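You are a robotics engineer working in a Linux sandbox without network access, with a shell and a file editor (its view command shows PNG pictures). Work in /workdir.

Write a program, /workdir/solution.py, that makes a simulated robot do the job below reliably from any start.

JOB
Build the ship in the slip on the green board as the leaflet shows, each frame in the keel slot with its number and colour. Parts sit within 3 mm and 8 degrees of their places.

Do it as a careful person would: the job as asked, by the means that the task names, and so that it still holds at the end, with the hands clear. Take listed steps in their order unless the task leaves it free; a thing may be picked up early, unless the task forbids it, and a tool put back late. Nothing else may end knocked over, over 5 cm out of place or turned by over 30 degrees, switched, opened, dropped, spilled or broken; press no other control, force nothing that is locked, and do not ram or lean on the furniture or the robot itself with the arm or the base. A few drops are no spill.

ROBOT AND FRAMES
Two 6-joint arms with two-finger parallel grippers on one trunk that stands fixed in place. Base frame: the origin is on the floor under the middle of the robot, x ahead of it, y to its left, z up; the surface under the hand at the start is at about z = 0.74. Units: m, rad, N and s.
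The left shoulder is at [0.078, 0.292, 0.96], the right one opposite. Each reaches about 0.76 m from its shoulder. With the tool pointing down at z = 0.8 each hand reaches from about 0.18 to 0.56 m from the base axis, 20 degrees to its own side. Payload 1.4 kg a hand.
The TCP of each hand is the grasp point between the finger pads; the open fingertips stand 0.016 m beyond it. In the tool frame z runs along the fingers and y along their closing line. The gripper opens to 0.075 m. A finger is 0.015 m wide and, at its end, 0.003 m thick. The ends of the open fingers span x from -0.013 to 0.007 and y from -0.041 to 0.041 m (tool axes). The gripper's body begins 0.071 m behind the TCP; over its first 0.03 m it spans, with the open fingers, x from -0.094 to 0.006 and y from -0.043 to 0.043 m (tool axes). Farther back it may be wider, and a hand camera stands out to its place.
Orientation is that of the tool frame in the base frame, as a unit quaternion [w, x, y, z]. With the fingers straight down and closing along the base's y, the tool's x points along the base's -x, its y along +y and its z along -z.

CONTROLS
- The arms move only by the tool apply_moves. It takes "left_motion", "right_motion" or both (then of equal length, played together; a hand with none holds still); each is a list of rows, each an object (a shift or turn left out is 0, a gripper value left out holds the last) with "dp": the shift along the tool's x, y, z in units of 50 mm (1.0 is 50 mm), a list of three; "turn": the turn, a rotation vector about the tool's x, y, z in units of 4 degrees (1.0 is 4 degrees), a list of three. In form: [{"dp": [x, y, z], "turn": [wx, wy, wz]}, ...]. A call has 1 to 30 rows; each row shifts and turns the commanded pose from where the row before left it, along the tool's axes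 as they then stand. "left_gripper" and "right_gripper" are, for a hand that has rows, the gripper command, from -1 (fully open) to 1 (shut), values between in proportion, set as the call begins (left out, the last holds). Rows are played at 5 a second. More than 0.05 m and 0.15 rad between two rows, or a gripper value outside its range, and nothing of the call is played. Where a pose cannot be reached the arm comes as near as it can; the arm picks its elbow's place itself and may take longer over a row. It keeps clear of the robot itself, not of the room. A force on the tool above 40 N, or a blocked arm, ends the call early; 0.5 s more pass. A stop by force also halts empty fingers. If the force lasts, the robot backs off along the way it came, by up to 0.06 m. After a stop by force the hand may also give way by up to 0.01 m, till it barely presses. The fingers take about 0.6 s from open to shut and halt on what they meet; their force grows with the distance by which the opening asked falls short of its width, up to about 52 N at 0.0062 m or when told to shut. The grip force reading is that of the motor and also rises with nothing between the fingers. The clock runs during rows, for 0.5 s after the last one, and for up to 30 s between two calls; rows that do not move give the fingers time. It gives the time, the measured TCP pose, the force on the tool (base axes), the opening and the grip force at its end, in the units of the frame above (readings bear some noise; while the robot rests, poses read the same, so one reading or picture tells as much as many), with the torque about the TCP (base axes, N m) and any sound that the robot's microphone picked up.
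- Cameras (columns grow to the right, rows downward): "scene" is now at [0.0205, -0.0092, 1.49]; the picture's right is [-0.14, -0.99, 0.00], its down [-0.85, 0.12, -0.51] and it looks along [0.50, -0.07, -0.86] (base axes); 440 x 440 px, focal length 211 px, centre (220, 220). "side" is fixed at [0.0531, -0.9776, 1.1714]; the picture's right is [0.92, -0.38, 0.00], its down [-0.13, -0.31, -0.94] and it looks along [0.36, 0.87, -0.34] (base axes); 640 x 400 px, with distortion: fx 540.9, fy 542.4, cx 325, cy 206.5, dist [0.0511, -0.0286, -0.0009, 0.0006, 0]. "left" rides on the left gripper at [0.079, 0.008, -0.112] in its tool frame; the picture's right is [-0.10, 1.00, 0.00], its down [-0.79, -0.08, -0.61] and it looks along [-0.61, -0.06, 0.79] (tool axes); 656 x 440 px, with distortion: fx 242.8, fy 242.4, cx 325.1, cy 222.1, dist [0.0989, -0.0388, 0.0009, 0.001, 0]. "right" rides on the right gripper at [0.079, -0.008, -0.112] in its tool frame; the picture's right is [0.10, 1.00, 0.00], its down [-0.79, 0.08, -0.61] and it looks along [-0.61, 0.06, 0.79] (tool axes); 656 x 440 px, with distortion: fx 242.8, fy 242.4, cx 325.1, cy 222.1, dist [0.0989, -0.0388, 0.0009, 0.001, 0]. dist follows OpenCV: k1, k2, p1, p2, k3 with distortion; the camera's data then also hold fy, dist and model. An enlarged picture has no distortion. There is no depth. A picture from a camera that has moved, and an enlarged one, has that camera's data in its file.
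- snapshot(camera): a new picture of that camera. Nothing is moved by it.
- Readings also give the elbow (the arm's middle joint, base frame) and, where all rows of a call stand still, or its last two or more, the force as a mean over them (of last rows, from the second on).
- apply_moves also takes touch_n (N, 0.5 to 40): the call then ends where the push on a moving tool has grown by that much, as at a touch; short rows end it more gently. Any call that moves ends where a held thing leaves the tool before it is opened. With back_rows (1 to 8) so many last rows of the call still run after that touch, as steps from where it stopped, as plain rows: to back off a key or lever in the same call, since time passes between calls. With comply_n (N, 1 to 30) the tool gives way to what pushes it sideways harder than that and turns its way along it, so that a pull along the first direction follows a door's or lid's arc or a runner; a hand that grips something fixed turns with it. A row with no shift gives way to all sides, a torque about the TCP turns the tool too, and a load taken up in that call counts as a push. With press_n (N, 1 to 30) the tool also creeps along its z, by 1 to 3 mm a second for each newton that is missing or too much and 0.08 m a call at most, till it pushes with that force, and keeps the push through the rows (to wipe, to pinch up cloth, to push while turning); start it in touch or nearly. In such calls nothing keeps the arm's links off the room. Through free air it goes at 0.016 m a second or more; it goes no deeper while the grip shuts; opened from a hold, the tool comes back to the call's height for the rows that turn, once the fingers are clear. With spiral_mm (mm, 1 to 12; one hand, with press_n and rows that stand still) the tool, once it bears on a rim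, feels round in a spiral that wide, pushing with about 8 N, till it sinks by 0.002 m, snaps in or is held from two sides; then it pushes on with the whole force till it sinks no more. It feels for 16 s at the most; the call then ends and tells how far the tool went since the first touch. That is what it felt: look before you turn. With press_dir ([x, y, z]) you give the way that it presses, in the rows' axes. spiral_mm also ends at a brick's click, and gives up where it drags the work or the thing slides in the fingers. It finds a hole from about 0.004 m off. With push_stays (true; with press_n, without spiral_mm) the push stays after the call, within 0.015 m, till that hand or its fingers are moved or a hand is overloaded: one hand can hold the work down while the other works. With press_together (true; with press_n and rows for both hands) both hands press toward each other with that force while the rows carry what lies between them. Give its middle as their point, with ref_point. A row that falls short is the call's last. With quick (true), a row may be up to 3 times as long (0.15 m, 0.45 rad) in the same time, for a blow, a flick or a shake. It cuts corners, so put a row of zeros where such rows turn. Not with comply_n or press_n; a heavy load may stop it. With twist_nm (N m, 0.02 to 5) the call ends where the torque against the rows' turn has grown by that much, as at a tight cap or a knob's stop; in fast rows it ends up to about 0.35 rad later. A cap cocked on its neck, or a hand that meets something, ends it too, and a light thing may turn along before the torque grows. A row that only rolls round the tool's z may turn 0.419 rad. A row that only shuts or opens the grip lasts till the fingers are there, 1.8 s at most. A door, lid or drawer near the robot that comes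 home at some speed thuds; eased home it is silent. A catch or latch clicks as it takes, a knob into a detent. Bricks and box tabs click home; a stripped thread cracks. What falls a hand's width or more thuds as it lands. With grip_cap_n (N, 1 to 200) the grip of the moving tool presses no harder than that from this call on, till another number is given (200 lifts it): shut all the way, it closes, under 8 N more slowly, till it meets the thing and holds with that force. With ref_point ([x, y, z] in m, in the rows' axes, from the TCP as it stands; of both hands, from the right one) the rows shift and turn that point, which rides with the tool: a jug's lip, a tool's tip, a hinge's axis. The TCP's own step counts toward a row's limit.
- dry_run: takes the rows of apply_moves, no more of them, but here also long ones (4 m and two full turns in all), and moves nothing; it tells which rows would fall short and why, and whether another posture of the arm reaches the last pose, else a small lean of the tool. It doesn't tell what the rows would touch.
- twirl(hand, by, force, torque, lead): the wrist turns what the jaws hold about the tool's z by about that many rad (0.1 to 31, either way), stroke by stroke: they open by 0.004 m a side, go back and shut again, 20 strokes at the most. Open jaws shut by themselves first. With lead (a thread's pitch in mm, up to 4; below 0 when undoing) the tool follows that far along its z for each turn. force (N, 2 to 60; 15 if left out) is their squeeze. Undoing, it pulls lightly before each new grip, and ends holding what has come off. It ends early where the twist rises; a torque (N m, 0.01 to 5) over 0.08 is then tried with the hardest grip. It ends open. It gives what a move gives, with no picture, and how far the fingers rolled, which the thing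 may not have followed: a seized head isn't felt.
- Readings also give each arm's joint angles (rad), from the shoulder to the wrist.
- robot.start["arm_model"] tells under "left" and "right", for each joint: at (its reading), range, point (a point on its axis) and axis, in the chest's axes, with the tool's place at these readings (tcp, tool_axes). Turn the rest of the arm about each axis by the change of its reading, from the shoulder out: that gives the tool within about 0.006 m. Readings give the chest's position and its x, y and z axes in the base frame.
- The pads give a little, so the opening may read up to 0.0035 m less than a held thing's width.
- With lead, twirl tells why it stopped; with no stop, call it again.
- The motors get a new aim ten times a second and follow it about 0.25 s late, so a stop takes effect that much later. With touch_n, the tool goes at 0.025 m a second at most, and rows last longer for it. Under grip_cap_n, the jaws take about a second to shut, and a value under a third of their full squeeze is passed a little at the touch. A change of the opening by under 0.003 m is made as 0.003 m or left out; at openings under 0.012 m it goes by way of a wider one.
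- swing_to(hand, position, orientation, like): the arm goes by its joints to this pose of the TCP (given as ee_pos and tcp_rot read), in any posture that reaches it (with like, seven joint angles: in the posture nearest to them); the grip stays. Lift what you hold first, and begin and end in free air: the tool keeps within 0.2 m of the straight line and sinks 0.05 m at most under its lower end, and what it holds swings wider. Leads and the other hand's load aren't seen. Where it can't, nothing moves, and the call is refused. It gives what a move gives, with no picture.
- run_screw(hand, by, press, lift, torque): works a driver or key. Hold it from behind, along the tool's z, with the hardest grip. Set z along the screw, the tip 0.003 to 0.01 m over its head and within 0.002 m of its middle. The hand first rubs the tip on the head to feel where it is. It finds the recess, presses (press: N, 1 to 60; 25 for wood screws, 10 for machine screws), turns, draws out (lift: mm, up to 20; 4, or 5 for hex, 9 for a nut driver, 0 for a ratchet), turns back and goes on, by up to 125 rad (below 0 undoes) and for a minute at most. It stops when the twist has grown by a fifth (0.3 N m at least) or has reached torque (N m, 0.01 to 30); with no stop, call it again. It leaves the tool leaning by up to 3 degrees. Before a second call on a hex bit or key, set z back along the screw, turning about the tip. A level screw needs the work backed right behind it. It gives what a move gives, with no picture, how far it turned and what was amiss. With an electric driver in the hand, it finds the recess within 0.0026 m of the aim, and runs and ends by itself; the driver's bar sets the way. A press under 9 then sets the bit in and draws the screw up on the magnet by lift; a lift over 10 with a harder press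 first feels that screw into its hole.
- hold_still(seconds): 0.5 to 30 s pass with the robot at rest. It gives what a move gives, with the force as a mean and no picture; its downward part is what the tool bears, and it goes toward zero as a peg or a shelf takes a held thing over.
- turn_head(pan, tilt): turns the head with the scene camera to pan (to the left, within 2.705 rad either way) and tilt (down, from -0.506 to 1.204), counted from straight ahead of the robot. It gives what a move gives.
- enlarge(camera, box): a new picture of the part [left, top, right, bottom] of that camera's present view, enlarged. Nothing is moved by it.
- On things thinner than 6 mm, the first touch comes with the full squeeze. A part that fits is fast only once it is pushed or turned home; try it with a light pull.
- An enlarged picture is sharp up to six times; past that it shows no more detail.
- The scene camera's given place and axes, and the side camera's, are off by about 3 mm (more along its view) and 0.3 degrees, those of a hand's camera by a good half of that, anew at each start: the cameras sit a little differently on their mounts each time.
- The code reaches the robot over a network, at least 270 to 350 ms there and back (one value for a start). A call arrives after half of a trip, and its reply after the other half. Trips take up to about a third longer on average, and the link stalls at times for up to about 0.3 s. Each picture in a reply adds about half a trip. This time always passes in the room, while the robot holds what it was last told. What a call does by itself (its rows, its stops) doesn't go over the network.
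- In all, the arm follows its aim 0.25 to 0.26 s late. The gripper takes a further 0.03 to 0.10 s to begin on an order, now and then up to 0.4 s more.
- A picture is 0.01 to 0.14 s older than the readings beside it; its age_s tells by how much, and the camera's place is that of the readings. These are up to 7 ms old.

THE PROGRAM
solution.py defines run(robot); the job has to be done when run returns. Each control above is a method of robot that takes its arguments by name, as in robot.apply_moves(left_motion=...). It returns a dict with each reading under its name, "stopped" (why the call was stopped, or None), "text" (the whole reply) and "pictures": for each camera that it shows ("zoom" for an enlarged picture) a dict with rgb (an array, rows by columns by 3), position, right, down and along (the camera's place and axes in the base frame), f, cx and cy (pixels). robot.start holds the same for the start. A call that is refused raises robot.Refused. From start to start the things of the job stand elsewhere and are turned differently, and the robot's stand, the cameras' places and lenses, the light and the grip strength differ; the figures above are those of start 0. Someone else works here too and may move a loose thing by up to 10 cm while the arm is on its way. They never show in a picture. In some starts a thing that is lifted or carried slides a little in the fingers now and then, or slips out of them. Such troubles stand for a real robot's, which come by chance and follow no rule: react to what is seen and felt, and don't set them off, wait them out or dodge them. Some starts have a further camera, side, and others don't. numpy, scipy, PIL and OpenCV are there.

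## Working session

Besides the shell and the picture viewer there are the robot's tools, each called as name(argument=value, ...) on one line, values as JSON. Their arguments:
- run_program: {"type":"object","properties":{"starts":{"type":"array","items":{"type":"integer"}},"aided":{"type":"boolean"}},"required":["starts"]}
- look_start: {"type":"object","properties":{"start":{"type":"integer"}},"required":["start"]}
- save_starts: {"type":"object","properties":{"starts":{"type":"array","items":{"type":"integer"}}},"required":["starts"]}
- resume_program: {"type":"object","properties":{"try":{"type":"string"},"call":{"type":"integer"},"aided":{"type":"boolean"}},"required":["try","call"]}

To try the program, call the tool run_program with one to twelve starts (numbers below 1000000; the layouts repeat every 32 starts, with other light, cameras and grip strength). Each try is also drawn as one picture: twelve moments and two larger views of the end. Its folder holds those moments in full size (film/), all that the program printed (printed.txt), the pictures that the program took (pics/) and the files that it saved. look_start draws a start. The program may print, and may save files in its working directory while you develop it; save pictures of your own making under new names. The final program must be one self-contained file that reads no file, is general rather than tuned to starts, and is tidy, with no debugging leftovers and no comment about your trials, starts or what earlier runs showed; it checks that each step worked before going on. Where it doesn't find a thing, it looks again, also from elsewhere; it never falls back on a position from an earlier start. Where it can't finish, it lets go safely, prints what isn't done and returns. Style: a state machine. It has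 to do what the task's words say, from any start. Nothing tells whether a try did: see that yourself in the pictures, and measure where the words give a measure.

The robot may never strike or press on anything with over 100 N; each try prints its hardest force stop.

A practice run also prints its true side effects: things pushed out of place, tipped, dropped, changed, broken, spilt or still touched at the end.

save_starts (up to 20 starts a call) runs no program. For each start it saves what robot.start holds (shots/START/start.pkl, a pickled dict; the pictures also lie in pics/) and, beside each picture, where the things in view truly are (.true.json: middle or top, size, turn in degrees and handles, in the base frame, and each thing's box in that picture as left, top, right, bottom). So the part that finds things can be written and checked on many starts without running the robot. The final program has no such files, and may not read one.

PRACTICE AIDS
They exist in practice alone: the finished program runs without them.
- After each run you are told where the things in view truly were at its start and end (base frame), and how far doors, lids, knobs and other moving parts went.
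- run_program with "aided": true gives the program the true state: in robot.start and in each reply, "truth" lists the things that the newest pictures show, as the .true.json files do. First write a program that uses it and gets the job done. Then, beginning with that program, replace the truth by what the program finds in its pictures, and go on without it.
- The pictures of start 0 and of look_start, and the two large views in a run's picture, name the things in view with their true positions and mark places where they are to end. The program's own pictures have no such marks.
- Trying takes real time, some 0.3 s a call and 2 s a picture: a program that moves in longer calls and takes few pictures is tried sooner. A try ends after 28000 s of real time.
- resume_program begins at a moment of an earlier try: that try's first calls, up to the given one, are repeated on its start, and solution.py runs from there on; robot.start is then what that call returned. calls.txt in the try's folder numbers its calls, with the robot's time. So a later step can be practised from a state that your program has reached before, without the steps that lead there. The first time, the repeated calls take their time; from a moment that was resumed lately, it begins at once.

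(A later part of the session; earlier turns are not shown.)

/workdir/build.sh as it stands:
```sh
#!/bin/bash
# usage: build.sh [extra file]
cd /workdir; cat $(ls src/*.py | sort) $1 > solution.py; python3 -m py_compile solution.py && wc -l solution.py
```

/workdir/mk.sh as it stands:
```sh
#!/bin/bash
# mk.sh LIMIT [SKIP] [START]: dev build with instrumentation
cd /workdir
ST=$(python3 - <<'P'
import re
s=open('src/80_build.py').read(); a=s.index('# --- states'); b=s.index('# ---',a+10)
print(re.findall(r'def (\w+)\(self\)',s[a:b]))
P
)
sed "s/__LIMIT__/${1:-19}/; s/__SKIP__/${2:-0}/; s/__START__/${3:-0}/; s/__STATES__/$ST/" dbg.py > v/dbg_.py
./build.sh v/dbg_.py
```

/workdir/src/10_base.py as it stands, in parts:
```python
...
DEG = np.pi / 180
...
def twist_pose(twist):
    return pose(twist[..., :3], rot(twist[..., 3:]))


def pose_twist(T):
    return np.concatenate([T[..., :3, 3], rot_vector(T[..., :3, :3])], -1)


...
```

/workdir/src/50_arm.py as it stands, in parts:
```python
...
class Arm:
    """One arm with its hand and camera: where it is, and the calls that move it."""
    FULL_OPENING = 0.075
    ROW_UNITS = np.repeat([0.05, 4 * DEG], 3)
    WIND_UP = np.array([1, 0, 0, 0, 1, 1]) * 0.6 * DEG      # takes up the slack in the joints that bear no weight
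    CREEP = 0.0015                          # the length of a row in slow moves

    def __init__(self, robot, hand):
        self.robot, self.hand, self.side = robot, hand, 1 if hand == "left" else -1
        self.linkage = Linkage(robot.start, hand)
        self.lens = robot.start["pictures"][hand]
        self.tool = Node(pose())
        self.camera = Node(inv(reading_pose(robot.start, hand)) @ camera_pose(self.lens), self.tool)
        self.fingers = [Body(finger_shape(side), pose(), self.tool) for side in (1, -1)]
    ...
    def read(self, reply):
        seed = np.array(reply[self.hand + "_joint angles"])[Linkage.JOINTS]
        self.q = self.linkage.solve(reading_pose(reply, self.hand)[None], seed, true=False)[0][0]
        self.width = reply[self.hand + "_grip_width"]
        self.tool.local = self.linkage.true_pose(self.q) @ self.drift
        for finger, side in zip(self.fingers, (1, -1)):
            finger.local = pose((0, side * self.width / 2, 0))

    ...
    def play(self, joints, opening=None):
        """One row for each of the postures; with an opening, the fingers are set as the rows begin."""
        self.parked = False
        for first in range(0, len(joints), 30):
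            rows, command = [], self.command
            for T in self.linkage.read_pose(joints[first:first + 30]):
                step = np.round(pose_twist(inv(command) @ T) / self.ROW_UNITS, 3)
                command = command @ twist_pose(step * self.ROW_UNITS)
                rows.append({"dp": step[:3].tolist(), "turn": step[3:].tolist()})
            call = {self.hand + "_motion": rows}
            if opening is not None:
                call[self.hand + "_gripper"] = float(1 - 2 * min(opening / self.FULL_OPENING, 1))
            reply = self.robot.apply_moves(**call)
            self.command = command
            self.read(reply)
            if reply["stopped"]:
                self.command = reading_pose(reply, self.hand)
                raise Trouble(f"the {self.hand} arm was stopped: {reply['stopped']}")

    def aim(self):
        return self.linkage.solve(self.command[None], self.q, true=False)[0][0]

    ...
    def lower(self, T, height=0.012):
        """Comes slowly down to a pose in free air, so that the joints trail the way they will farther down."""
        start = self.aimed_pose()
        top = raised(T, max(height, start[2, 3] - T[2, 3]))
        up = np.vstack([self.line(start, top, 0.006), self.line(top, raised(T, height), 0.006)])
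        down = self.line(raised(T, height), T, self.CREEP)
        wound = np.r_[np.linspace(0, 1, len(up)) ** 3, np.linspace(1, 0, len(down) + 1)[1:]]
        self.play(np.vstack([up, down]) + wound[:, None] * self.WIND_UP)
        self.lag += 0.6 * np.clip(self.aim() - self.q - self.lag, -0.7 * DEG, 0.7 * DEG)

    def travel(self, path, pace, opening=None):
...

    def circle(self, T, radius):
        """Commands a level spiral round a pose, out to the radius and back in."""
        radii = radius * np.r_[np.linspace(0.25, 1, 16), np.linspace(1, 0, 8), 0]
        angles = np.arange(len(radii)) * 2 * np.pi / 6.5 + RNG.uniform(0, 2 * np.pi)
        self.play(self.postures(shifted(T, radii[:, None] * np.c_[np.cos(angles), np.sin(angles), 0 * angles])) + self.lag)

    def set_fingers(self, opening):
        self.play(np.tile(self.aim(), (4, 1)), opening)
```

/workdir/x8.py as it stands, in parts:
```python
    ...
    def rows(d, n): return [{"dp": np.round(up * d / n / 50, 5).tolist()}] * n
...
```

```bash
cd /workdir && python3 - <<'E'
s=open('src/50_arm.py').read()
s=s.replace("""    ROW_UNITS = np.repeat([0.05, 4 * DEG], 3)
""","""    ROW_UNITS = np.repeat([0.05, 4 * DEG], 3)
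    ROW_GRAIN = np.repeat([0.0001, 0.01 * DEG], 3)          # the robot plays rows in whole multiples of these
""")
s=s.replace("""                step = np.round(pose_twist(inv(command) @ T) / self.ROW_UNITS, 3)
                command = command @ twist_pose(step * self.ROW_UNITS)
                rows.append({"dp": step[:3].tolist(), "turn": step[3:].tolist()})
""","""                step = np.rint(pose_twist(inv(command) @ T) / self.ROW_GRAIN) * self.ROW_GRAIN
                command = command @ twist_pose(step)
                shift, turn = (step / self.ROW_UNITS).reshape(2, 3).tolist()
                rows.append({"dp": shift, "turn": turn})
""")
a=s.index("    def circle("); b=s.index("    def set_fingers")
s=s[:a]+s[b:]
s=s.replace("""        self.lag += 0.6 * np.clip(self.aim() - self.q - self.lag, -0.7 * DEG, 0.7 * DEG)
""","""        trail = self.aim() - self.q - self.lag
        if np.abs(trail).max() < 1.5 * DEG:
            self.lag += 0.4 * trail
""")
open('src/50_arm.py','w').write(s)
E
./mk.sh 19
```

```text
1871 solution.py
```

run_program(starts=[0,6], aided=true)

```text
start 0: the program ran to its end; ended at 379 s after 179 calls; force stops 0; side effects: ship frame is still touched; picture: runs/022_start0/film.png
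truly, at the start (base frame, m): plywood keel middle [0.33, -0.096, 0.783], turned -90.0 degrees; number one frame middle [0.37, 0.269, 0.773], turned -90.0 degrees; number two frame middle [0.51, 0.223, 0.773], turned -90.0 degrees; number three frame middle [0.37, 0.177, 0.773], turned -90.0 degrees; number four frame middle [0.51, 0.315, 0.773], turned -90.0 degrees; number five frame middle [0.37, 0.315, 0.773], turned -90.0 degrees; number six frame middle [0.51, 0.177, 0.773], turned -90.0 degrees; number seven frame middle [0.37, 0.223, 0.773], turned -90.0 degrees; number eight frame middle [0.51, 0.269, 0.773], turned -90.0 degrees; number nine frame middle [0.51, 0.131, 0.773], turned -90.0 degrees; aft deck middle [0.57, -0.399, 0.755], turned 16.0 degrees; fore deck middle [0.43, -0.398, 0.755], turned -90.0 degrees; white deckhouse middle [0.275, -0.192, 0.759], turned -112.0 degrees; cargo grating middle [0.391, -0.271, 0.755], turned 133.0 degrees; brass capstan middle [0.452, -0.504, 0.756], turned -150.0 degrees; water cask middle [0.4, 0.13, 0.755], turned 150.0 degrees
truly, at the end (base frame, m): plywood keel middle [0.461, -0.091, 0.839], turned -91.0 degrees; number one frame middle [0.464, 0.043, 0.864], turned -91.0 degrees; number two frame middle [0.51, 0.223, 0.773], turned -90.0 degrees; number three frame middle [0.37, 0.177, 0.773], turned -90.0 degrees; number four frame middle [0.51, 0.315, 0.773], turned -90.0 degrees; number five frame middle [0.37, 0.315, 0.773], turned -90.0 degrees; number six frame middle [0.51, 0.177, 0.773], turned -90.0 degrees; number seven frame middle [0.37, 0.223, 0.773], turned -90.0 degrees; number eight frame middle [0.51, 0.269, 0.773], turned -90.0 degrees; number nine frame middle [0.51, 0.131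, 0.773], turned -90.0 degrees; aft deck middle [0.57, -0.399, 0.755], turned 16.0 degrees; fore deck middle [0.43, -0.398, 0.755], turned -90.0 degrees; white deckhouse middle [0.275, -0.192, 0.759], turned -112.0 degrees; cargo grating middle [0.391, -0.271, 0.755], turned 133.0 degrees; brass capstan middle [0.452, -0.504, 0.756], turned -150.0 degrees; water cask middle [0.4, 0.13, 0.755], turned 150.0 degrees
fit_in: the frame 1 does not go in
check: the frame 1 sits 2.1 mm and 1.8 degrees off
carry: the frame 1 is not seen in the hand
Not done: frame 1, frame 2, frame 3, frame 4, frame 5, frame 6, frame 7, frame 8, frame 9, aft deck, fore deck, deckhouse, grating, far cask, near cask, capstan, aft mast, fore mast

start 6: the program ran to its end; ended at 1205 s after 565 calls; force stops 0; side effects: ship frame is still touched; picture: runs/022_start6/film.png
truly, at the start (base frame, m): plywood keel middle [0.33, -0.046, 0.783], turned -90.0 degrees; number one frame middle [0.37, 0.319, 0.773], turned -90.0 degrees; number two frame middle [0.51, 0.273, 0.773], turned -90.0 degrees; number three frame middle [0.37, 0.227, 0.773], turned -90.0 degrees; number four frame middle [0.51, 0.365, 0.773], turned -90.0 degrees; number five frame middle [0.37, 0.365, 0.773], turned -90.0 degrees; number six frame middle [0.51, 0.227, 0.773], turned -90.0 degrees; number seven frame middle [0.37, 0.273, 0.773], turned -90.0 degrees; number eight frame middle [0.51, 0.319, 0.773], turned -90.0 degrees; number nine frame middle [0.51, 0.181, 0.773], turned -90.0 degrees; aft deck middle [0.591, -0.364, 0.755], turned -35.0 degrees; fore deck middle [0.43, -0.348, 0.755], turned -90.0 degrees; white deckhouse middle [0.271, -0.181, 0.759], turned -96.0 degrees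; cargo grating middle [0.267, -0.325, 0.755], turned 175.0 degrees; brass capstan middle [0.372, -0.206, 0.756], turned 124.0 degrees; water cask middle [0.56, -0.093, 0.755], turned -118.0 degrees
truly, at the end (base frame, m): plywood keel middle [0.47, -0.051, 0.797], turned -90.0 degrees; number one frame middle [0.47, 0.085, 0.803], turned -93.0 degrees; number two frame middle [0.47, 0.055, 0.803], turned -90.0 degrees; number three frame middle [0.47, 0.025, 0.803], turned -90.0 degrees; number four frame middle [0.47, -0.005, 0.803], turned -90.0 degrees; number five frame middle [0.47, -0.035, 0.803], turned -90.0 degrees; number six frame middle [0.47, -0.065, 0.803], turned -90.0 degrees; number seven frame middle [0.474, -0.095, 0.842], turned -90.0 degrees; number eight frame middle [0.51, 0.319, 0.773], turned -90.0 degrees; number nine frame middle [0.51, 0.181, 0.773], turned -90.0 degrees; aft deck middle [0.591, -0.364, 0.755], turned -35.0 degrees; fore deck middle [0.43, -0.348, 0.755], turned -90.0 degrees; white deckhouse middle [0.271, -0.181, 0.759], turned -96.0 degrees; cargo grating middle [0.267, -0.325, 0.755], turned 175.0 degrees; brass capstan middle [0.372, -0.206, 0.756], turned 124.0 degrees; water cask middle [0.56, -0.093, 0.755], turned -118.0 degrees
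fit_in: the frame 7 does not go in
fit_in: the frame 7 does not go in
fit_in: the frame 7 does not go in
Not done: frame 7, frame 8, frame 9, aft deck, fore deck, deckhouse, grating, far cask, near cask, capstan, aft mast, fore mast
```

```bash
cd /workdir && ./lg 022_start0 | grep -v '^ f[0-9]' | cut -c1-170 | sed -n 8,80p
```

```text
 plan keel right cost 1.5 spot [0. 0. 49.] lean 14 to board/slip [0. 0. 14.]
[22 t=43 real=53] approach keel
[24 t=52 real=59] grasp keel
[30 t=65 real=73] carry keel
[32 t=69 real=79] fit_in keel
 gate (19, 32) across 1.6 h [-0.1 0.3] off [-1.3 -0.2 0.1][0.1 0.2 -0.1] lag [-0.1 0.2 0.1 -0.2 -0.2 -0.2] aim-tool [0.7 0.3 -0.2] F [0. -0.4 -0.1] w 4.7
 gate (19, 32) across 1.4 h [-0.7 -1.5] off [-0.8 -1. -1.][-0.2 0.3 -0.1] lag [-0.1 0.1 0.1 -0.3 -0.1 -0.2] aim-tool [0.3 0.2 0.7] F [-0.5 -0.2 0.7] w 4.7
 gate (19, 32) across 0.5 h [-0.7 -0.9] off [-0.1 -0.4 -0.7][-0. 0. 0.1] lag [-0.1 0.1 0.2 -0.3 -0.2 -0.2] aim-tool [-0. 0.3 0.4] F [-2.3 0. 0.3] w 4.7
 gate (6, 19) across 0.5 h [0.3 0.8] off [-0.3 0. 0.6][0.1 -0. 0.1] lag [-0.1 0.1 0.2 -0.3 -0.2 -0.2] aim-tool [0.4 0.3 -1.1] F [0.1 0.3 -0.3] w 4.7
 gate (0, 0) across 0.7 h [-0. 1.1] off [0.1 -0.6 0.5][0.2 -0. 0.1] lag [-0.1 0.1 0.2 -0.3 -0.2 -0.2] aim-tool [0.3 -0.4 -2.3] F [-1.5 -0.7 1.3] w 4.7
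[42 t=90 real=115] release keel
[45 t=96 real=122] check keel
 TRUTH plywood keel [0.47, -0.102, 0.797] [0.759, 0.835] -90.0 0 mine [471.2 -106.5 796.9]
[46 t=96 real=123] choose keel
 plan frame 1 left cost 2.7 spot [-23. 0. 40.] lean 28 to keel [0. 120. 15.7]
[47 t=103 real=129] calibrate frame 1
[53 t=117 real=141] choose frame 1
 plan frame 1 left cost 2.0 spot [-23. 0. 40.] lean 28 to keel [0. 120. 15.7]
[53 t=117 real=141] approach frame 1
[55 t=121 real=145] grasp frame 1
[61 t=134 real=157] carry frame 1
[63 t=138 real=164] fit_in frame 1
 gate (50, 50) across 2.8 h [1.8 1.8] off [-0.4 -2.8 1.8][-0.3 -0.1 -0.1] lag [-0.1 0.3 0.1 -0.1 -0.2 -0.3] aim-tool [-0.4 0.2 -1.2] F [-0.1 0.5 0.7] w 4.3
 gate (50, 50) across 0.5 h [0.9 0.9] off [-0.1 -0.5 0.9][-0.1 -0.1 -0.] lag [-0.1 0.3 0.1 -0.1 -0.1 -0.2] aim-tool [-0.2 0.2 -0.3] F [-0.8 0. 1.4] w 4.3
 gate (32, 32) across 0.5 h [-0.6 -0.6] off [0.1 0.5 -0.6][-0.1 -0. 0.2] lag [-0.1 0.3 0.1 -0.1 -0.1 -0.2] aim-tool [0.2 -0.5 0.2] F [-0.2 -0.2 0.] w 4.3
 gate (15, 15) across 1.4 h [7.4 7.4] off [1.2 0.4 7.4][-0.1 -1.1 -0.1] lag [-0.1 0.3 0.1 -0.1 -0.1 -0.2] aim-tool [-0.9 0.1 -6.8] F [-0.4 0.3 4.] w 4.3
 gate (15, 15) across 1.8 h [7.3 7.3] off [1.5 0.4 7.4][-0.2 -1.7 0.] lag [-0.1 0.3 0.1 -0.1 -0.1 -0.2] aim-tool [-0.9 -0.7 -9.3] F [-4.6 2.5 4.] w 4.3
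 gate (50, 50) across 1.8 h [-0.2 -0.2] off [1.1 -1.4 -0.2][0.4 1.8 -0.8] lag [-0.1 0.2 0.3 -0.2 -0.2 -0.2] aim-tool [-0.2 0.1 -0.3] F [-0.1 -0.2 0.8] w 4.3
 gate (50, 50) across 1.6 h [-2.3 -2.3] off [-1.4 0.6 -2.3][-0.4 0.1 0.8] lag [-0.1 0.2 0.1 -0.1 -0.2 -0.2] aim-tool [0.5 -0.3 0.9] F [3.7 -2.9 0.6] w 4.3
 gate (50, 50) across 0.2 h [0.6 0.6] off [0.1 0.1 0.6][-0.2 -0.1 0.1] lag [-0.1 0.3 -0. -0. -0.2 -0.3] aim-tool [0.4 0. -0.1] F [0.4 0.2 1.] w 4.3
 gate (32, 32) across 0.7 h [0.9 0.9] off [0.4 0.5 0.9][0.1 -0. -0.3] lag [-0.1 0.3 -0. -0. -0.2 -0.3] aim-tool [-0.4 -0.5 -1.1] F [1.2 -0.9 1.3] w 4.3
 gate (15, 15) across 1.2 h [7.4 7.4] off [0.8 0.5 7.5][0.3 -1.7 -0.4] lag [-0.1 0.3 -0. -0. -0.2 -0.3] aim-tool [-1.1 0. -6.6] F [0.1 0.5 3.5] w 4.3
 gate (15, 15) across 1.5 h [7.4 7.4] off [1.1 0.4 7.4][0.1 -1.4 -0.3] lag [-0.1 0.3 -0. -0. -0.2 -0.3] aim-tool [-0.9 -0.4 -9.8] F [-3.7 2.8 3.3] w 4.3
 gate (50, 50) across 1.6 h [-0.9 -0.9] off [1.3 -0.8 -1.][-0.2 2.9 0.4] lag [-0.1 0.3 -0. -0.1 -0.2 -0.2] aim-tool [0.2 -0. 0.1] F [1. -0.8 0.6] w 4.3
 gate (50, 50) across 1.0 h [0.2 0.2] off [0.6 0.8 0.2][-0.2 -0. -0.1] lag [-0.1 0.3 -0.1 -0. -0.1 -0.2] aim-tool [0.1 -0. -0.1] F [1. -0.5 0.8] w 4.3
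 gate (50, 50) across 1.4 h [-1.2 -1.2] off [-0.9 -1. -1.2][0.3 0.4 -0.6] lag [-0.1 0.2 0. -0.1 -0.1 -0.2] aim-tool [0.1 0.1 0.7] F [-2.7 2.6 -0.2] w 4.3
 gate (50, 50) across 0.9 h [-1.6 -1.6] off [-0.9 -0.2 -1.6][-0.1 -0.1 0.2] lag [-0.1 0.2 -0.1 0. -0. -0.2] aim-tool [0.3 -0.1 0.8] F [-0.3 -0.9 -0.7] w 4.3
 gate (32, 32) across 1.3 h [2.8 2.8] off [-0.6 -1.1 2.8][0. -2.1 -0.1] lag [-0.1 0.2 -0.1 0. -0. -0.2] aim-tool [-0.6 1.3 -3.] F [0. -0.3 0.] w 4.3
 gate (32, 32) across 1.4 h [-2.9 -2.9] off [1.2 0.7 -2.9][0. 1. 0.4] lag [-0.1 0.2 -0.1 0. -0. -0.2] aim-tool [0. -0.5 0.4] F [-1.7 0. 0.3] w 4.3
 gate (15, 15) across 3.5 h [7.5 7.5] off [3.2 0.5 7.6][-0.1 -2.2 0.1] lag [-0.1 0.2 -0.1 0. -0. -0.2] aim-tool [-2.6 0.8 -7.1] F [-0.3 -1.9 4.2] w 4.3
 gate (15, 15) across 3.8 h [7.2 7.2] off [3.5 0.4 7.4][0.3 -1.4 -0.4] lag [-0.1 0.2 -0.1 0. -0. -0.2] aim-tool [-3.1 -1. -9.6] F [-3.4 1.4 4.] w 4.3
 gate (50, 50) across 2.1 h [-0.1 -0.1] off [1.9 -0.8 -0.1][-0.3 2.3 0.4] lag [-0.1 0.2 -0. 0. -0. -0.1] aim-tool [-0.5 -0.1 -0.1] F [-4.2 2.9 0.1] w 4.3
 gate (50, 50) across 0.9 h [1.6 1.6] off [0.9 0. 1.6][0. 0.1 0.2] lag [-0.1 0.2 0.2 -0.2 -0.1 -0.2] aim-tool [-0.5 0. -1.] F [0.7 -1.3 1.1] w 4.3
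 gate (50, 50) across 0.6 h [0.3 0.3] off [-0.3 0.6 0.3][0.3 -0. 0.1] lag [-0.1 0.1 0.3 -0.4 -0.2 -0.2] aim-tool [0.3 -0.1 -0.1] F [-1.2 1.9 0.] w 4.3
 gate (32, 32) across 0.8 h [1.2 1.2] off [0.4 0.7 1.2][0.1 -0.8 0.1] lag [-0.1 0.1 0.3 -0.4 -0.2 -0.2] aim-tool [-0.4 -0.1 -1.1] F [-0.4 -0.2 -0.4] w 4.3
 gate (15, 15) across 1.8 h [7.5 7.5] off [1.6 0.5 7.5][0.2 -2. 0.2] lag [-0.1 0.1 0.3 -0.4 -0.2 -0.2] aim-tool [-1.2 -0.1 -6.9] F [-1.7 0.6 2.6] w 4.3
 gate (15, 15) across 2.1 h [7.4 7.4] off [1.7 0.5 7.4][0.1 -1.7 -0.4] lag [-0.1 0.1 0.3 -0.4 -0.2 -0.2] aim-tool [-1.3 -0.5 -9.5] F [-1.9 0.6 3.9] w 4.3
 gate (50, 50) across 1.6 h [0.3 0.3] off [1.1 -1.1 0.3][-0.1 1.8 -0.] lag [-0.2 0.1 0.3 -0.4 -0.2 -0.2] aim-tool [0.2 0.2 -0.3] F [-1.3 -0.8 0.7] w 4.3
 gate (50, 50) across 0.5 h [-0.6 -0.6] off [0.3 0.4 -0.6][-0.2 -0.1 0.3] lag [-0.2 0.2 0.2 -0.3 -0.2 -0.3] aim-tool [0.1 0.2 0.3] F [-0.1 0.3 0.4] w 4.3
 gate (32, 32) across 0.9 h [0.1 0.1] off [0.8 0.4 0.1][0.1 -0.2 -0.6] lag [-0.2 0.2 0.2 -0.3 -0.2 -0.3] aim-tool [-0.8 -0.6 -0.3] F [0.4 -0.2 0.6] w 4.3
 gate (15, 15) across 1.9 h [7.4 7.4] off [1.7 0.4 7.4][-0. -1.7 -0.4] lag [-0.2 0.2 0.2 -0.3 -0.2 -0.3] aim-tool [-2. -0.8 -6.5] F [-2.4 1.6 3.9] w 4.3
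 gate (15, 15) across 2.1 h [7.3 7.3] off [1.8 0.4 7.4][-0.1 -1.7 -0.3] lag [-0.2 0.2 0.2 -0.3 -0.2 -0.3] aim-tool [-1.3 0.1 -10.3] F [0.2 -0.5 3.9] w 4.3
 gate (50, 50) across 3.2 h [3. 3.] off [2.7 -1.7 3.][-0.3 1.8 0.7] lag [-0.2 0.2 0.3 -0.4 -0.3 -0.3] aim-tool [-0.6 0.3 -1.7] F [-0.1 -0.2 1.4] w 4.3
 gate (50, 50) across 0.7 h [-1.3 -1.3] off [-0.7 -0.3 -1.3][0.2 0.2 -0.8] lag [-0.2 0.2 0.3 -0.4 -0.2 -0.2] aim-tool [0.2 0.1 0.8] F [-1.4 1. -0.3] w 4.3
 gate (32, 32) across 0.8 h [0.7 0.7] off [0.3 0.7 0.7][-0. -0. -0.1] lag [-0.2 0.2 0.3 -0.4 -0.2 -0.2] aim-tool [-0.2 -0.8 -0.7] F [-3.8 2.5 0.5] w 4.3
 gate (15, 15) across 1.9 h [7.4 7.4] off [1.6 0.5 7.4][-0.1 -2.5 0.2] lag [-0.2 0.2 0.3 -0.4 -0.2 -0.2] aim-tool [-2.1 -0.2 -6.9] F [0.7 -0.4 6.1] w 4.3
 gate (15, 15) across 2.2 h [7.3 7.3] off [1.8 0.5 7.3][-0.1 -0.9 -0.5] lag [-0.2 0.2 0.3 -0.4 -0.2 -0.2] aim-tool [-1.1 -0.6 -9.6] F [-2.7 1.6 4.5] w 4.3
 EXC Trouble('the frame 1 does not go in')
[133 t=288 real=375] recover frame 1
[134 t=291 real=378] carry frame 1
[136 t=292 real=382] fit_in frame 1
 gate (50, 50) across 0.8 h [0.9 0.9] off [0.7 -0.4 0.9][-0.2 -0.3 0.4] lag [-0.2 0.2 0.4 -0.4 -0.2 -0.3] aim-tool [-0.4 0.2 -0.4] F [-0.3 0.5 0.1] w 4.3
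 gate (32, 32) across 0.8 h [0.2 0.2] off [0.5 0.7 0.2][-0.3 -0.3 0.] lag [-0.2 0.2 0.4 -0.4 -0.2 -0.3] aim-tool [-0.4 -0.7 -0.1] F [-2.2 0.9 -0.1] w 4.3
 gate (15, 15) across 1.4 h [7.4 7.4] off [1. 0.4 7.4][-0. -2.6 -0.5] lag [-0.2 0.2 0.4 -0.4 -0.2 -0.3] aim-tool [-1.4 -0.5 -6.7] F [0.4 0.1 4.3] w 4.3
 gate (15, 15) across 1.7 h [7.2 7.2] off [1.4 0.4 7.3][0.1 -1.3 -0.4] lag [-0.2 0.2 0.4 -0.4 -0.2 -0.3] aim-tool [-0.5 -0.6 -9.6] F [-2.1 0.7 4.1] w 4.3
 gate (50, 50) across 0.7 h [-1.8 -1.8] off [0.7 -0.1 -1.8][-0.1 2. 0.5] lag [-0.2 0.2 0.3 -0.3 -0.3 -0.3] aim-tool [0.4 -0.2 0.8] F [0.2 -0.9 0.9] w 4.3
 gate (32, 32) across 2.3 h [-2.4 -2.4] off [2.2 0.7 -2.4][-0.4 0.2 -0.] lag [-0.2 0.2 0.3 -0.3 -0.3 -0.3] aim-tool [-2.2 -0.5 1.6] F [3. -2. 1.8] w 4.3
 gate (32, 32) across 2.2 h [-2.9 -2.9] off [2.1 0.6 -2.9][-0.5 0.4 0.1] lag [-0.2 0.2 0.3 -0.3 -0.3 -0.3] aim-tool [-1.5 0.3 0.1] F [0.4 -0.3 1.1] w 4.3
 gate (50, 50) across 1.6 h [0.7 0.7] off [1.4 -0.8 0.7][-0.2 1.4 -0.4] lag [-0.1 0.2 0.2 -0.3 -0.1 -0.2] aim-tool [-0.4 -0.3 -0.1] F [0. -1.1 0.7] w 4.3
 gate (50, 50) across 1.3 h [-0.2 -0.2] off [-1. -0.7 -0.1][0.1 -0.1 0.3] lag [-0.2 0.2 0.3 -0.3 -0.3 -0.3] aim-tool [0.4 0.1 -0.1] F [0.5 -0.5 -0.1] w 4.3
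 gate (50, 50) across 0.7 h [0.1 0.1] off [-0.2 0.7 0.1][0.1 -0.1 -0.] lag [-0.2 0.2 0.2 -0.3 -0.3 -0.2] aim-tool [0.1 -0.3 -0.] F [-0.1 0. 0.5] w 4.3
 gate (32, 32) across 0.8 h [1.2 1.2] off [-0.2 0.8 1.2][-0. -1.5 -0.1] lag [-0.2 0.2 0.2 -0.3 -0.3 -0.2] aim-tool [-0.4 -0.2 -1.1] F [0. 0. 0.5] w 4.3
 gate (15, 15) across 1.0 h [-0.1 -0.1] off [-0.8 0.6 -0.1][-0. 0.1 0.2] lag [-0.2 0.2 0.2 -0.3 -0.3 -0.2] aim-tool [1.2 -0.2 0.1] F [-0.9 0.1 0.6] w 4.3
```

```bash
cd /workdir && ./lg 022_start6 | grep -v '^ f[0-9]' | grep -E 'gate|fit_in|TRUTH|plan' | sed 's/ lag.*aim-tool/ a-t/; s/ across//' | cut -c1-150 | head -120
```

```text
 plan keel right cost 2.4 spot [0. 0. 49.] lean 14 to board/slip [0. 0. 14.]
 plan keel right cost 1.6 spot [0. 0. 49.] lean 14 to board/slip [0. 0. 14.]
[32 t=70 real=80] fit_in keel
 gate (19, 32) 3.9 h [-4.8 -2.4] off [-3.3 -0.4 -3.6][0.5 0.4 -0.3] a-t [1.5 0.5 2.1] F [-0.3 0.3 -0.5] w 4.3
 gate (19, 32) 1.7 h [4.1 -0.8] off [0.6 -1.1 1.7][-1.1 0. 0.2] a-t [0.2 -0.6 -0.6] F [0.2 1. 0.6] w 4.3
 gate (19, 32) 1.5 h [-1.1 0.8] off [-0.8 1.2 -0.2][0.4 0.2 0.] a-t [-0.3 0.1 -0.5] F [0. -0.8 0.2] w 4.3
 gate (19, 32) 1.0 h [0.9 2.6] off [-0.6 -0. 1.8][0.4 0.1 -0.2] a-t [0.3 0.3 -0.9] F [-0.1 0.2 -0.8] w 4.3
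 gate (6, 19) 2.6 h [6.3 9.4] off [1.7 1.6 7.8][0.7 -0.2 -0.3] a-t [-1.1 -0.4 -6.7] F [-2. -0.9 3.1] w 4.3
 gate (6, 19) 3.3 h [6.1 4.3] off [2.6 -0.1 5.2][-0.4 -0.7 -0.3] a-t [-1.9 -0.2 -8.5] F [0.8 1.2 4.8] w 4.3
 gate (19, 32) 0.9 h [-2.6 -4.5] off [-0.3 -0.5 -3.5][-0.4 -0.1 0.3] a-t [0.1 0.1 1.7] F [0.6 1.6 0.3] w 4.3
 gate (19, 32) 1.3 h [-1.7 -3.] off [-0.8 -0.6 -2.3][-0.3 0.1 -0.2] a-t [0.5 0.3 1.5] F [-3.5 -1.3 -0.2] w 4.3
 gate (19, 32) 0.8 h [-0.3 0.6] off [-0.4 0.4 0.1][0.2 0.1 0.1] a-t [-0. -0.2 -0.1] F [0.2 -0.2 -0.1] w 4.3
 gate (6, 19) 0.8 h [6. 6.8] off [0.5 -0.2 6.4][0.2 0. 0.1] a-t [-0.4 0.7 -6.] F [-1.2 0.5 1.9] w 4.3
 gate (6, 19) 0.9 h [4.3 5.9] off [0.4 0.7 5.1][0.4 0.1 -0.2] a-t [-0.2 -0.1 -8.2] F [0.2 1.1 2.7] w 4.3
 gate (19, 32) 0.5 h [2.6 2.8] off [0.4 0.2 2.7][0.1 0.1 -0.] a-t [-0.4 -0.3 -1.9] F [-0.8 -0.2 -1.1] w 4.3
 gate (6, 19) 2.4 h [6.1 4.4] off [2.2 0.9 5.2][-0.4 -0.2 -0.1] a-t [-2. -0.6 -4.9] F [0.7 1.2 3.9] w 4.3
 gate (6, 19) 2.3 h [6. 1.8] off [2.3 0.4 3.9][-0.9 -0.8 0.] a-t [-1.5 -0.9 -7.2] F [1.7 2.1 4.5] w 4.3
 gate (19, 32) 1.9 h [2.5 -2.7] off [-0.3 -1.7 0.][-1.2 -0.1 0.3] a-t [0.1 0.4 -0.1] F [0.1 -0.3 0.6] w 4.3
 gate (19, 32) 1.0 h [-0.8 1.2] off [0.8 -0. 0.2][0.4 -0.2 0.1] a-t [-0.3 0. -0.2] F [0.2 -0.1 -0.3] w 4.3
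 gate (19, 32) 1.2 h [1.8 2.1] off [0.6 1.1 1.9][0.1 -0.2 -0.] a-t [-0.2 -0.4 -0.9] F [0.1 -0.4 0.2] w 4.3
 gate (19, 32) 0.4 h [-1.2 0.9] off [0.2 0.3 -0.2][0.5 -0.1 0.] a-t [0. -0.2 -0.1] F [0.1 -0.6 -1.] w 4.3
 gate (6, 19) 0.5 h [-1.1 0.3] off [-0.2 0.4 -0.4][0.3 0.1 0.] a-t [1.1 -1.5 0.7] F [-5.5 -3.2 -0.4] w 4.3
 gate (0, 0) 0.7 h [0.8 -0.1] off [-0. -0.6 0.3][-0.2 0. 0.2] a-t [0.3 0. -2.2] F [0. -0.1 0.7] w 4.3
 TRUTH plywood keel [0.47, -0.052, 0.797] [0.759, 0.835] -90.0 0 mine [471.9 -52.1 796.6]
 plan frame 1 left cost 2.8 spot [-23. 0. 40.] lean 28 to keel [0. 120. 15.7]
 plan frame 1 left cost 2.1 spot [-23. 0. 40.] lean 28 to keel [0. 120. 15.7]
[92 t=200 real=271] fit_in frame 1
 gate (50, 50) 2.4 h [1.9 1.9] off [-0.5 -2.4 1.9][-0.2 -0.1 -0.1] a-t [0.1 0.5 -0.9] F [-1.1 0.7 1.] w 4.3
 gate (50, 50) 1.7 h [0.9 0.9] off [0.5 -1.6 0.9][-0. -0.3 0.2] a-t [-0.6 0.7 -0.4] F [-2.1 -0.1 0.5] w 4.3
 gate (50, 50) 0.6 h [0. 0.] off [0.2 0.6 0.][-0. -0. -0.2] a-t [-0.1 -0.5 -0.1] F [-1.2 0.2 0.] w 4.3
 gate (32, 32) 0.6 h [1.4 1.4] off [0.4 0.5 1.4][0.1 0.1 -0.2] a-t [-0.2 -0. -1.5] F [-0.7 -0.5 0.8] w 4.3
 gate (15, 15) 1.5 h [7.1 7.1] off [1.3 0.2 7.2][0.1 -2.3 -0.2] a-t [-2. -0.4 -7.1] F [-0.4 0.1 5.6] w 4.3
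 gate (15, 15) 1.7 h [7.1 7.1] off [1.5 0.3 7.1][0. -0.9 -0.2] a-t [-0.7 -0.1 -9.3] F [-1.8 1.5 2.4] w 4.3
 gate (50, 50) 2.9 h [1.5 1.5] off [2.5 -1.4 1.5][-0.2 2.4 0.2] a-t [0.3 0.6 -1.1] F [-0.4 -0.3 1.6] w 4.3
 gate (50, 50) 0.7 h [0.8 0.8] off [-0.6 0.2 0.8][0.1 -0.1 0.1] a-t [-0.1 -0.7 -0.5] F [1.5 -2.3 0.4] w 4.3
 gate (32, 32) 0.5 h [0.2 0.2] off [0.4 0.3 0.2][-0. -0.8 -0.] a-t [-0.6 0.2 -0.2] F [0.6 0.1 0.3] w 4.3
 gate (15, 15) 0.5 h [-0.7 -0.7] off [-0.3 0.4 -0.7][0.1 0.1 -0.1] a-t [1.1 -0.9 -0.1] F [-0.5 0.1 -0.1] w 4.3
 gate (0, 0) 0.1 h [0.1 0.1] off [0.1 0.1 0.1][-0.1 -0.3 -0.1] a-t [-0.3 -0.1 -1.2] F [-1. 0.8 2.6] w 4.3
 TRUTH number one frame [0.47, 0.085, 0.803] [0.775, 0.831] -94.0 0 mine [473.7 83.6 802.4]
 plan frame 2 left cost 1.8 spot [-20. 0. 40.] lean 28 to keel [0. 90. 15.7]
[127 t=273 real=361] fit_in frame 2
 gate (50, 50) 0.6 h [-1.4 -1.4] off [-0.2 -0.6 -1.4][-0.2 -0.1 -0.1] a-t [0.2 -0. 0.4] F [1.1 -0.6 0.6] w 4.0
 gate (32, 32) 0.5 h [0.2 0.2] off [0.4 0.4 0.2][-0.1 -0.4 -0.2] a-t [0. -0.1 0.3] F [0.1 -0.1 0.] w 4.0
 gate (15, 15) 0.6 h [-0.2 -0.2] off [-0.5 0.3 -0.2][-0. -1.2 -0.2] a-t [-0.2 -1.1 -0.5] F [0.4 0.8 0.4] w 4.0
 gate (0, 0) 0.5 h [0.1 0.1] off [-0.4 -0.1 0.1][-0.3 0.4 -0.4] a-t [0.7 0. -1.8] F [-1.4 0.4 1.5] w 4.0
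 TRUTH number two frame [0.47, 0.055, 0.803] [0.775, 0.831] -91.0 0 mine [472.6 53.5 803.3]
 plan frame 3 left cost 2.5 spot [-20. 0. 40.] lean 28 to keel [0. 60. 15.7]
[149 t=318 real=412] fit_in frame 3
 gate (50, 50) 2.1 h [0.7 0.7] off [-1.8 -1.1 0.7][0.2 0. -0.4] a-t [0.3 -0.3 -0.6] F [0. -0.7 -0.7] w 4.0
 gate (50, 50) 0.9 h [2.7 2.7] off [0.9 0.1 2.7][0. 0.3 0.2] a-t [-0.5 -0. -1.5] F [-0.4 0.2 -0.1] w 4.0
 gate (50, 50) 1.5 h [0.4 0.4] off [1.5 -0.2 0.4][-0. 0.3 0.] a-t [-0.5 0.1 -0.4] F [0.5 0.5 -0.4] w 4.0
 gate (50, 50) 1.0 h [-2.3 -2.3] off [-0.9 0.2 -2.3][-0.1 -0.4 -0.1] a-t [0.4 -0.1 1.2] F [-1.7 2.5 0.8] w 4.0
 gate (32, 32) 0.1 h [0.9 0.9] off [0. -0.1 0.9][-0.1 0.2 -0.1] a-t [-0.1 -0.2 -0.6] F [-0.6 -0.5 0.8] w 4.0
 gate (15, 15) 1.4 h [1. 1.] off [1.3 -0.4 1.][-0.4 -0.4 -0.3] a-t [-0.8 0.2 -1.4] F [0.7 -1. 1.] w 4.0
 gate (0, 0) 1.6 h [-0.5 -0.5] off [1.6 0.1 -0.5][-0.2 -0.3 -0.4] a-t [-0.7 -0.3 -1.7] F [0.4 -0.9 1.4] w 4.0
 TRUTH number three frame [0.47, 0.025, 0.803] [0.775, 0.831] -90.0 0 mine [471.7 23.8 803.]
 plan frame 4 left cost 1.9 spot [-23. 0. 40.] lean 28 to keel [0. 30. 15.7]
[176 t=376 real=481] fit_in frame 4
 gate (50, 50) 2.2 h [-1.2 -1.2] off [-1.1 -1.9 -1.2][-0.1 -0.2 -0.] a-t [0.1 -0. 1.1] F [0.7 -0.8 0.1] w 4.0
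 gate (50, 50) 1.6 h [1.1 1.1] off [-0.8 -1.4 1.1][-0. 0.1 -0.1] a-t [0.3 0.6 -0.5] F [-0.9 1. -0.3] w 4.0
 gate (50, 50) 1.1 h [-1.2 -1.2] off [-0.5 1. -1.2][0.2 0.3 0.] a-t [0.2 -0.5 0.5] F [0.7 0.1 0.5] w 4.0
 gate (50, 50) 1.9 h [0.7 0.7] off [1.9 -0.3 0.7][-0. -0.4 0.1] a-t [-0.7 0.4 -0.3] F [0.3 -0.7 0.1] w 4.0
 gate (32, 32) 0.6 h [0.9 0.9] off [0.4 0.5 0.9][0.1 0.2 -0.1] a-t [-0.2 -0. -0.6] F [-3. 2.7 -0.6] w 4.0
 gate (15, 15) 0.5 h [-0.1 -0.1] off [-0.3 0.4 -0.1][-0.1 -1. 0.1] a-t [-0.6 -0.8 -0.4] F [-1. 0.2 0.] w 4.0
 gate (0, 0) 0.4 h [0. 0.] off [-0.3 0.2 0.][-0.2 -0.8 -0.1] a-t [0.5 -0.5 -1.8] F [-2.7 1.6 1.8] w 4.0
 TRUTH number four frame [0.472, -0.005, 0.803] [0.774, 0.832] -90.0 2 mine [473.7 -6.5 802.7]
 plan frame 5 left cost 2.9 spot [-23. 0. 40.] lean 28 to keel [0. 0. 15.7]
[203 t=434 real=557] fit_in frame 5
 gate (50, 50) 3.6 h [0.6 0.6] off [-1.6 -3.2 0.6][-0.1 -0.2 -0.2] a-t [0.1 0.4 -0.1] F [-1.9 1.8 -0.6] w 4.0
 gate (50, 50) 1.2 h [-1.3 -1.3] off [-1.1 0.6 -1.3][0.3 -0. -0.1] a-t [0.6 -0.2 0.7] F [0.9 -1.3 -0.7] w 4.0
 gate (50, 50) 0.8 h [0.4 0.4] off [0.8 0.2 0.5][0.1 -0.1 -0.1] a-t [-0.2 -0.2 0.2] F [-0.4 -0.1 -0.1] w 4.0
 gate (50, 50) 0.8 h [-1.3 -1.3] off [-0.6 0.5 -1.3][0.1 0.2 0.2] a-t [0.4 0.1 0.5] F [0.7 -1. -0.4] w 4.0
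 gate (32, 32) 1.6 h [2.2 2.2] off [1.5 0.4 2.2][0. -0.1 0.2] a-t [-0.9 0.4 -1.7] F [-1.2 1.3 0.] w 4.0
 gate (15, 15) 2.1 h [7.3 7.3] off [1.8 -0. 7.3][-0.2 -0.3 0.1] a-t [-1.7 0.2 -7.1] F [-1.3 -0.3 4.2] w 4.0
 gate (15, 15) 2.4 h [7.3 7.3] off [2.1 -0. 7.4][-0.2 -0.6 -0.] a-t [-2.2 -0.5 -10.3] F [0.5 -1.7 4.7] w 4.0
 gate (50, 50) 0.3 h [-2.2 -2.2] off [0.3 -0.1 -2.2][-0.1 1.8 0.] a-t [0.1 -0.3 0.8] F [3.3 -4. -0.1] w 4.0
 gate (32, 32) 2.8 h [-1.4 -1.4] off [2.8 0.3 -1.4][-0.3 0.8 -0.] a-t [-1.1 1.2 1.5] F [1.2 -0.8 0.5] w 4.0
 gate (32, 32) 0.2 h [-6.8 -6.8] off [0.3 0.1 -6.8][-0.4 0.9 -0.1] a-t [-0.2 -0.1 2.8] F [4.4 -3.4 -0.2] w 4.0
 gate (15, 15) 0.5 h [1.5 1.5] off [-0.6 0. 1.5][-0.4 -1.6 -0.1] a-t [-0.9 -0.9 -1.4] F [1. 0.8 1.2] w 4.0
 gate (0, 0) 0.6 h [0.3 0.3] off [-0.6 0.1 0.3][0.1 0.1 0.] a-t [-0.2 -1. -1.8] F [-0.6 0.2 0.8] w 4.0
 TRUTH number five frame [0.47, -0.035, 0.803] [0.775, 0.831] -90.0 0 mine [473.2 -36.4 803.1]
 plan frame 6 left cost 2.1 spot [-23. 0. 40.] lean 35 to keel [0. -30. 15.7]
[241 t=514 real=665] fit_in frame 6
 gate (50, 50) 3.6 h [0.2 0.2] off [-2.1 -2.8 0.1][0.1 -0.1 -0.5] a-t [0.3 0.4 -0.2] F [0.5 -1.2 0.4] w 4.0
 gate (50, 50) 0.9 h [-3.4 -3.4] off [-0.7 0.5 -3.4][-0. 0. 0.1] a-t [0.7 -0.2 2.] F [0.6 -1.2 0.4] w 4.0
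 gate (50, 50) 0.8 h [1.6 1.6] off [0.5 -0.5 1.6][0.1 -0.1 -0.1] a-t [-0.3 0.3 -0.7] F [0.4 -1. 0.1] w 4.0
 gate (32, 32) 0.5 h [1.1 1.1] off [0.4 0.2 1.1][0.1 0.1 -0.1] a-t [-0.3 -0.8 -1.] F [-5. 3.9 -1.] w 4.0
 gate (15, 15) 1.9 h [7.3 7.3] off [1.7 -0. 7.3][-0.4 -2.2 -0.1] a-t [-2.1 0.5 -7.2] F [-0.2 -0.3 3.8] w 4.0
 gate (15, 15) 2.2 h [7.2 7.2] off [1.9 -0.2 7.3][-0.1 -1.3 0.] a-t [-1.6 0.1 -9.3] F [-2.9 1.2 2.6] w 4.0
 gate (50, 50) 1.5 h [-3.7 -3.7] off [1.5 0.4 -3.7][0.3 2.2 0.2] a-t [-0. -0.3 1.7] F [1.4 -1.8 0.5] w 4.0
 gate (50, 50) 0.5 h [0.2 0.2] off [0.4 0.3 0.2][0.2 0.3 0.1] a-t [0. 0.2 -0.1] F [-0.1 0.3 -0.2] w 4.0
 gate (32, 32) 0.9 h [2.5 2.5] off [0.9 0.2 2.5][-0.1 -0.1 -0.] a-t [-0.8 -0.6 -2.3] F [-1.4 1.5 0.4] w 4.0
 gate (15, 15) 2.1 h [7.4 7.4] off [1.9 -0.1 7.4][-0.2 -2. -0.2] a-t [-2.2 0.5 -7.] F [-0.5 -0.7 3.4] w 4.0
 gate (15, 15) 2.1 h [7.2 7.2] off [1.8 -0.2 7.2][-0.3 -1.3 -0.2] a-t [-2. -0.7 -9.] F [-2.7 3.3 3.5] w 4.0
 gate (50, 50) 3.6 h [3.2 3.2] off [3.2 -1.4 3.2][-0.2 1.4 0.2] a-t [-0.7 0.5 -2.1] F [-1. 0.8 0.2] w 4.0
 gate (50, 50) 1.1 h [-2.1 -2.1] off [-0.1 1.1 -2.1][-0.1 0.5 -0.] a-t [0.1 -0.4 1.1] F [-2. 0.8 -1.] w 4.0
 gate (50, 50) 1.5 h [-1.4 -1.4] off [-1.1 0.9 -1.4][0.2 0.4 -0.3] a-t [0.3 -0.7 0.6] F [-0.7 0.1 -0.2] w 4.0
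 gate (50, 50) 1.3 h [0.7 0.7] off [-0.1 1.3 0.7][0. -0.2 0.2] a-t [0.6 -0.5 -0.2] F [0.1 0.6 -0.6] w 4.0
 gate (32, 32) 0.4 h [2.2 2.2] off [0.4 -0.1 2.2][-0.2 -0.2 -0.1] a-t [-0.4 -0. -2.2] F [0.1 -0.4 0.4] w 4.0
 gate (15, 15) 1.6 h [7.3 7.3] off [1.3 -0.1 7.3][-0.1 -2. -0.2] a-t [-2.1 0.1 -7.] F [0.9 -0.2 2.2] w 4.0
 gate (15, 15) 1.7 h [7.3 7.3] off [1.3 -0.2 7.3][-0.2 -1.7 -0.1] a-t [-0.9 -0.1 -9.4] F [-2.3 1.4 2.8] w 4.0
 gate (50, 50) 0.7 h [-2.2 -2.2] off [0.7 -0.3 -2.2][0. 2.3 0.] a-t [0.3 0.4 1.1] F [-1.4 1. -0.2] w 4.0
 gate (32, 32) 3.5 h [-1.2 -1.2] off [3.5 0.2 -1.2][-0.4 0.3 0.1] a-t [-1.7 0.4 0.7] F [1.8 -1.4 -0.9] w 4.0
 gate (32, 32) 2.7 h [-3. -3.] off [2.8 0. -3.][-0.2 0.4 -0.] a-t [-3.2 -0.1 -0.4] F [0. 0. -0.3] w 4.0
 gate (50, 50) 1.9 h [-1. -1.] off [-1.2 -1.5 -1.][-0.1 0.2 -0.3] a-t [-0.3 -0.3 0.9] F [-2.4 2.5 -0.1] w 4.0
 gate (50, 50) 1.1 h [-0.6 -0.6] off [-0.4 1. -0.6][0.1 0.1 -0.1] a-t [0.2 -0.8 0.6] F [-4.3 5.6 -1.1] w 4.0
 gate (50, 50) 2.1 h [2.5 2.5] off [0.9 -2. 2.5][-0.2 -0.2 -0.1] a-t [-0.7 1.4 -1.8] F [0.4 0.2 0.] w 4.0
 gate (50, 50) 0.8 h [1.8 1.8] off [0.7 -0.2 1.8][0.1 -0.2 0.3] a-t [-0.1 0.3 -1.1] F [1.7 -0.8 0.1] w 4.0
 gate (32, 32) 1.6 h [1.4 1.4] off [1.6 0.2 1.4][-0.2 -0.2 -0.] a-t [-0.7 -0.2 -1.2] F [0.5 -1.6 -0.8] w 4.0
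 gate (15, 15) 2.2 h [7.4 7.4] off [1.9 -0. 7.5][-0.1 -2.2 -0.1] a-t [-1.9 0.2 -6.8] F [-1.6 2.3 2.2] w 4.0
 gate (15, 15) 2.4 h [7.3 7.3] off [2.1 -0. 7.4][0.1 -1.7 -0.] a-t [-2.5 -0.4 -9.3] F [-1.6 1.5 3.1] w 4.0
 gate (50, 50) 1.6 h [-1.5 -1.5] off [1.4 -0.9 -1.5][-0.1 2. 0.] a-t [0.4 0.3 0.6] F [0.1 -0.9 0.9] w 4.0
 gate (50, 50) 1.2 h [-0.9 -0.9] off [1. 0.6 -0.9][-0.2 0.1 -0.] a-t [-0.5 -0.5 0.6] F [0.7 -1.2 0.6] w 4.0
 gate (50, 50) 0.9 h [-1.6 -1.6] off [0.1 0.9 -1.6][-0. 0.1 0.] a-t [-0.2 -0.6 0.7] F [0.4 -1.2 0.4] w 4.0
 gate (50, 50) 0.6 h [1.2 1.2] off [0.6 -0.1 1.2][-0. -0.1 0.] a-t [-0.6 0.1 -1.2] F [3.1 -5. -0.5] w 4.0
 gate (32, 32) 1.0 h [3.6 3.6] off [1. -0.2 3.6][-0.3 -0.4 -0.] a-t [0.2 0.7 -2.5] F [0.6 -0.2 0.3] w 4.0
 gate (32, 32) 0.3 h [-1.5 -1.5] off [0.2 0.3 -1.5][0.1 0.1 -0.1] a-t [0.1 -0. -1.4] F [-1.7 1.5 0.] w 4.0
 gate (15, 15) 0.8 h [1.9 1.9] off [-0.9 0.1 1.8][-0.1 -1.6 -0.] a-t [-0.6 -0.9 -2.6] F [2.8 -3.9 -0.2] w 4.0
 gate (0, 0) 1.0 h [0.3 0.3] off [-1. 0.3 0.2][0.2 0.8 -0.] a-t [1.5 -0.1 -1.5] F [-2.3 2. -0.5] w 4.0
 TRUTH number six frame [0.47, -0.065, 0.803] [0.775, 0.831] -90.0 0 mine [470.8 -66.4 803.7]
```

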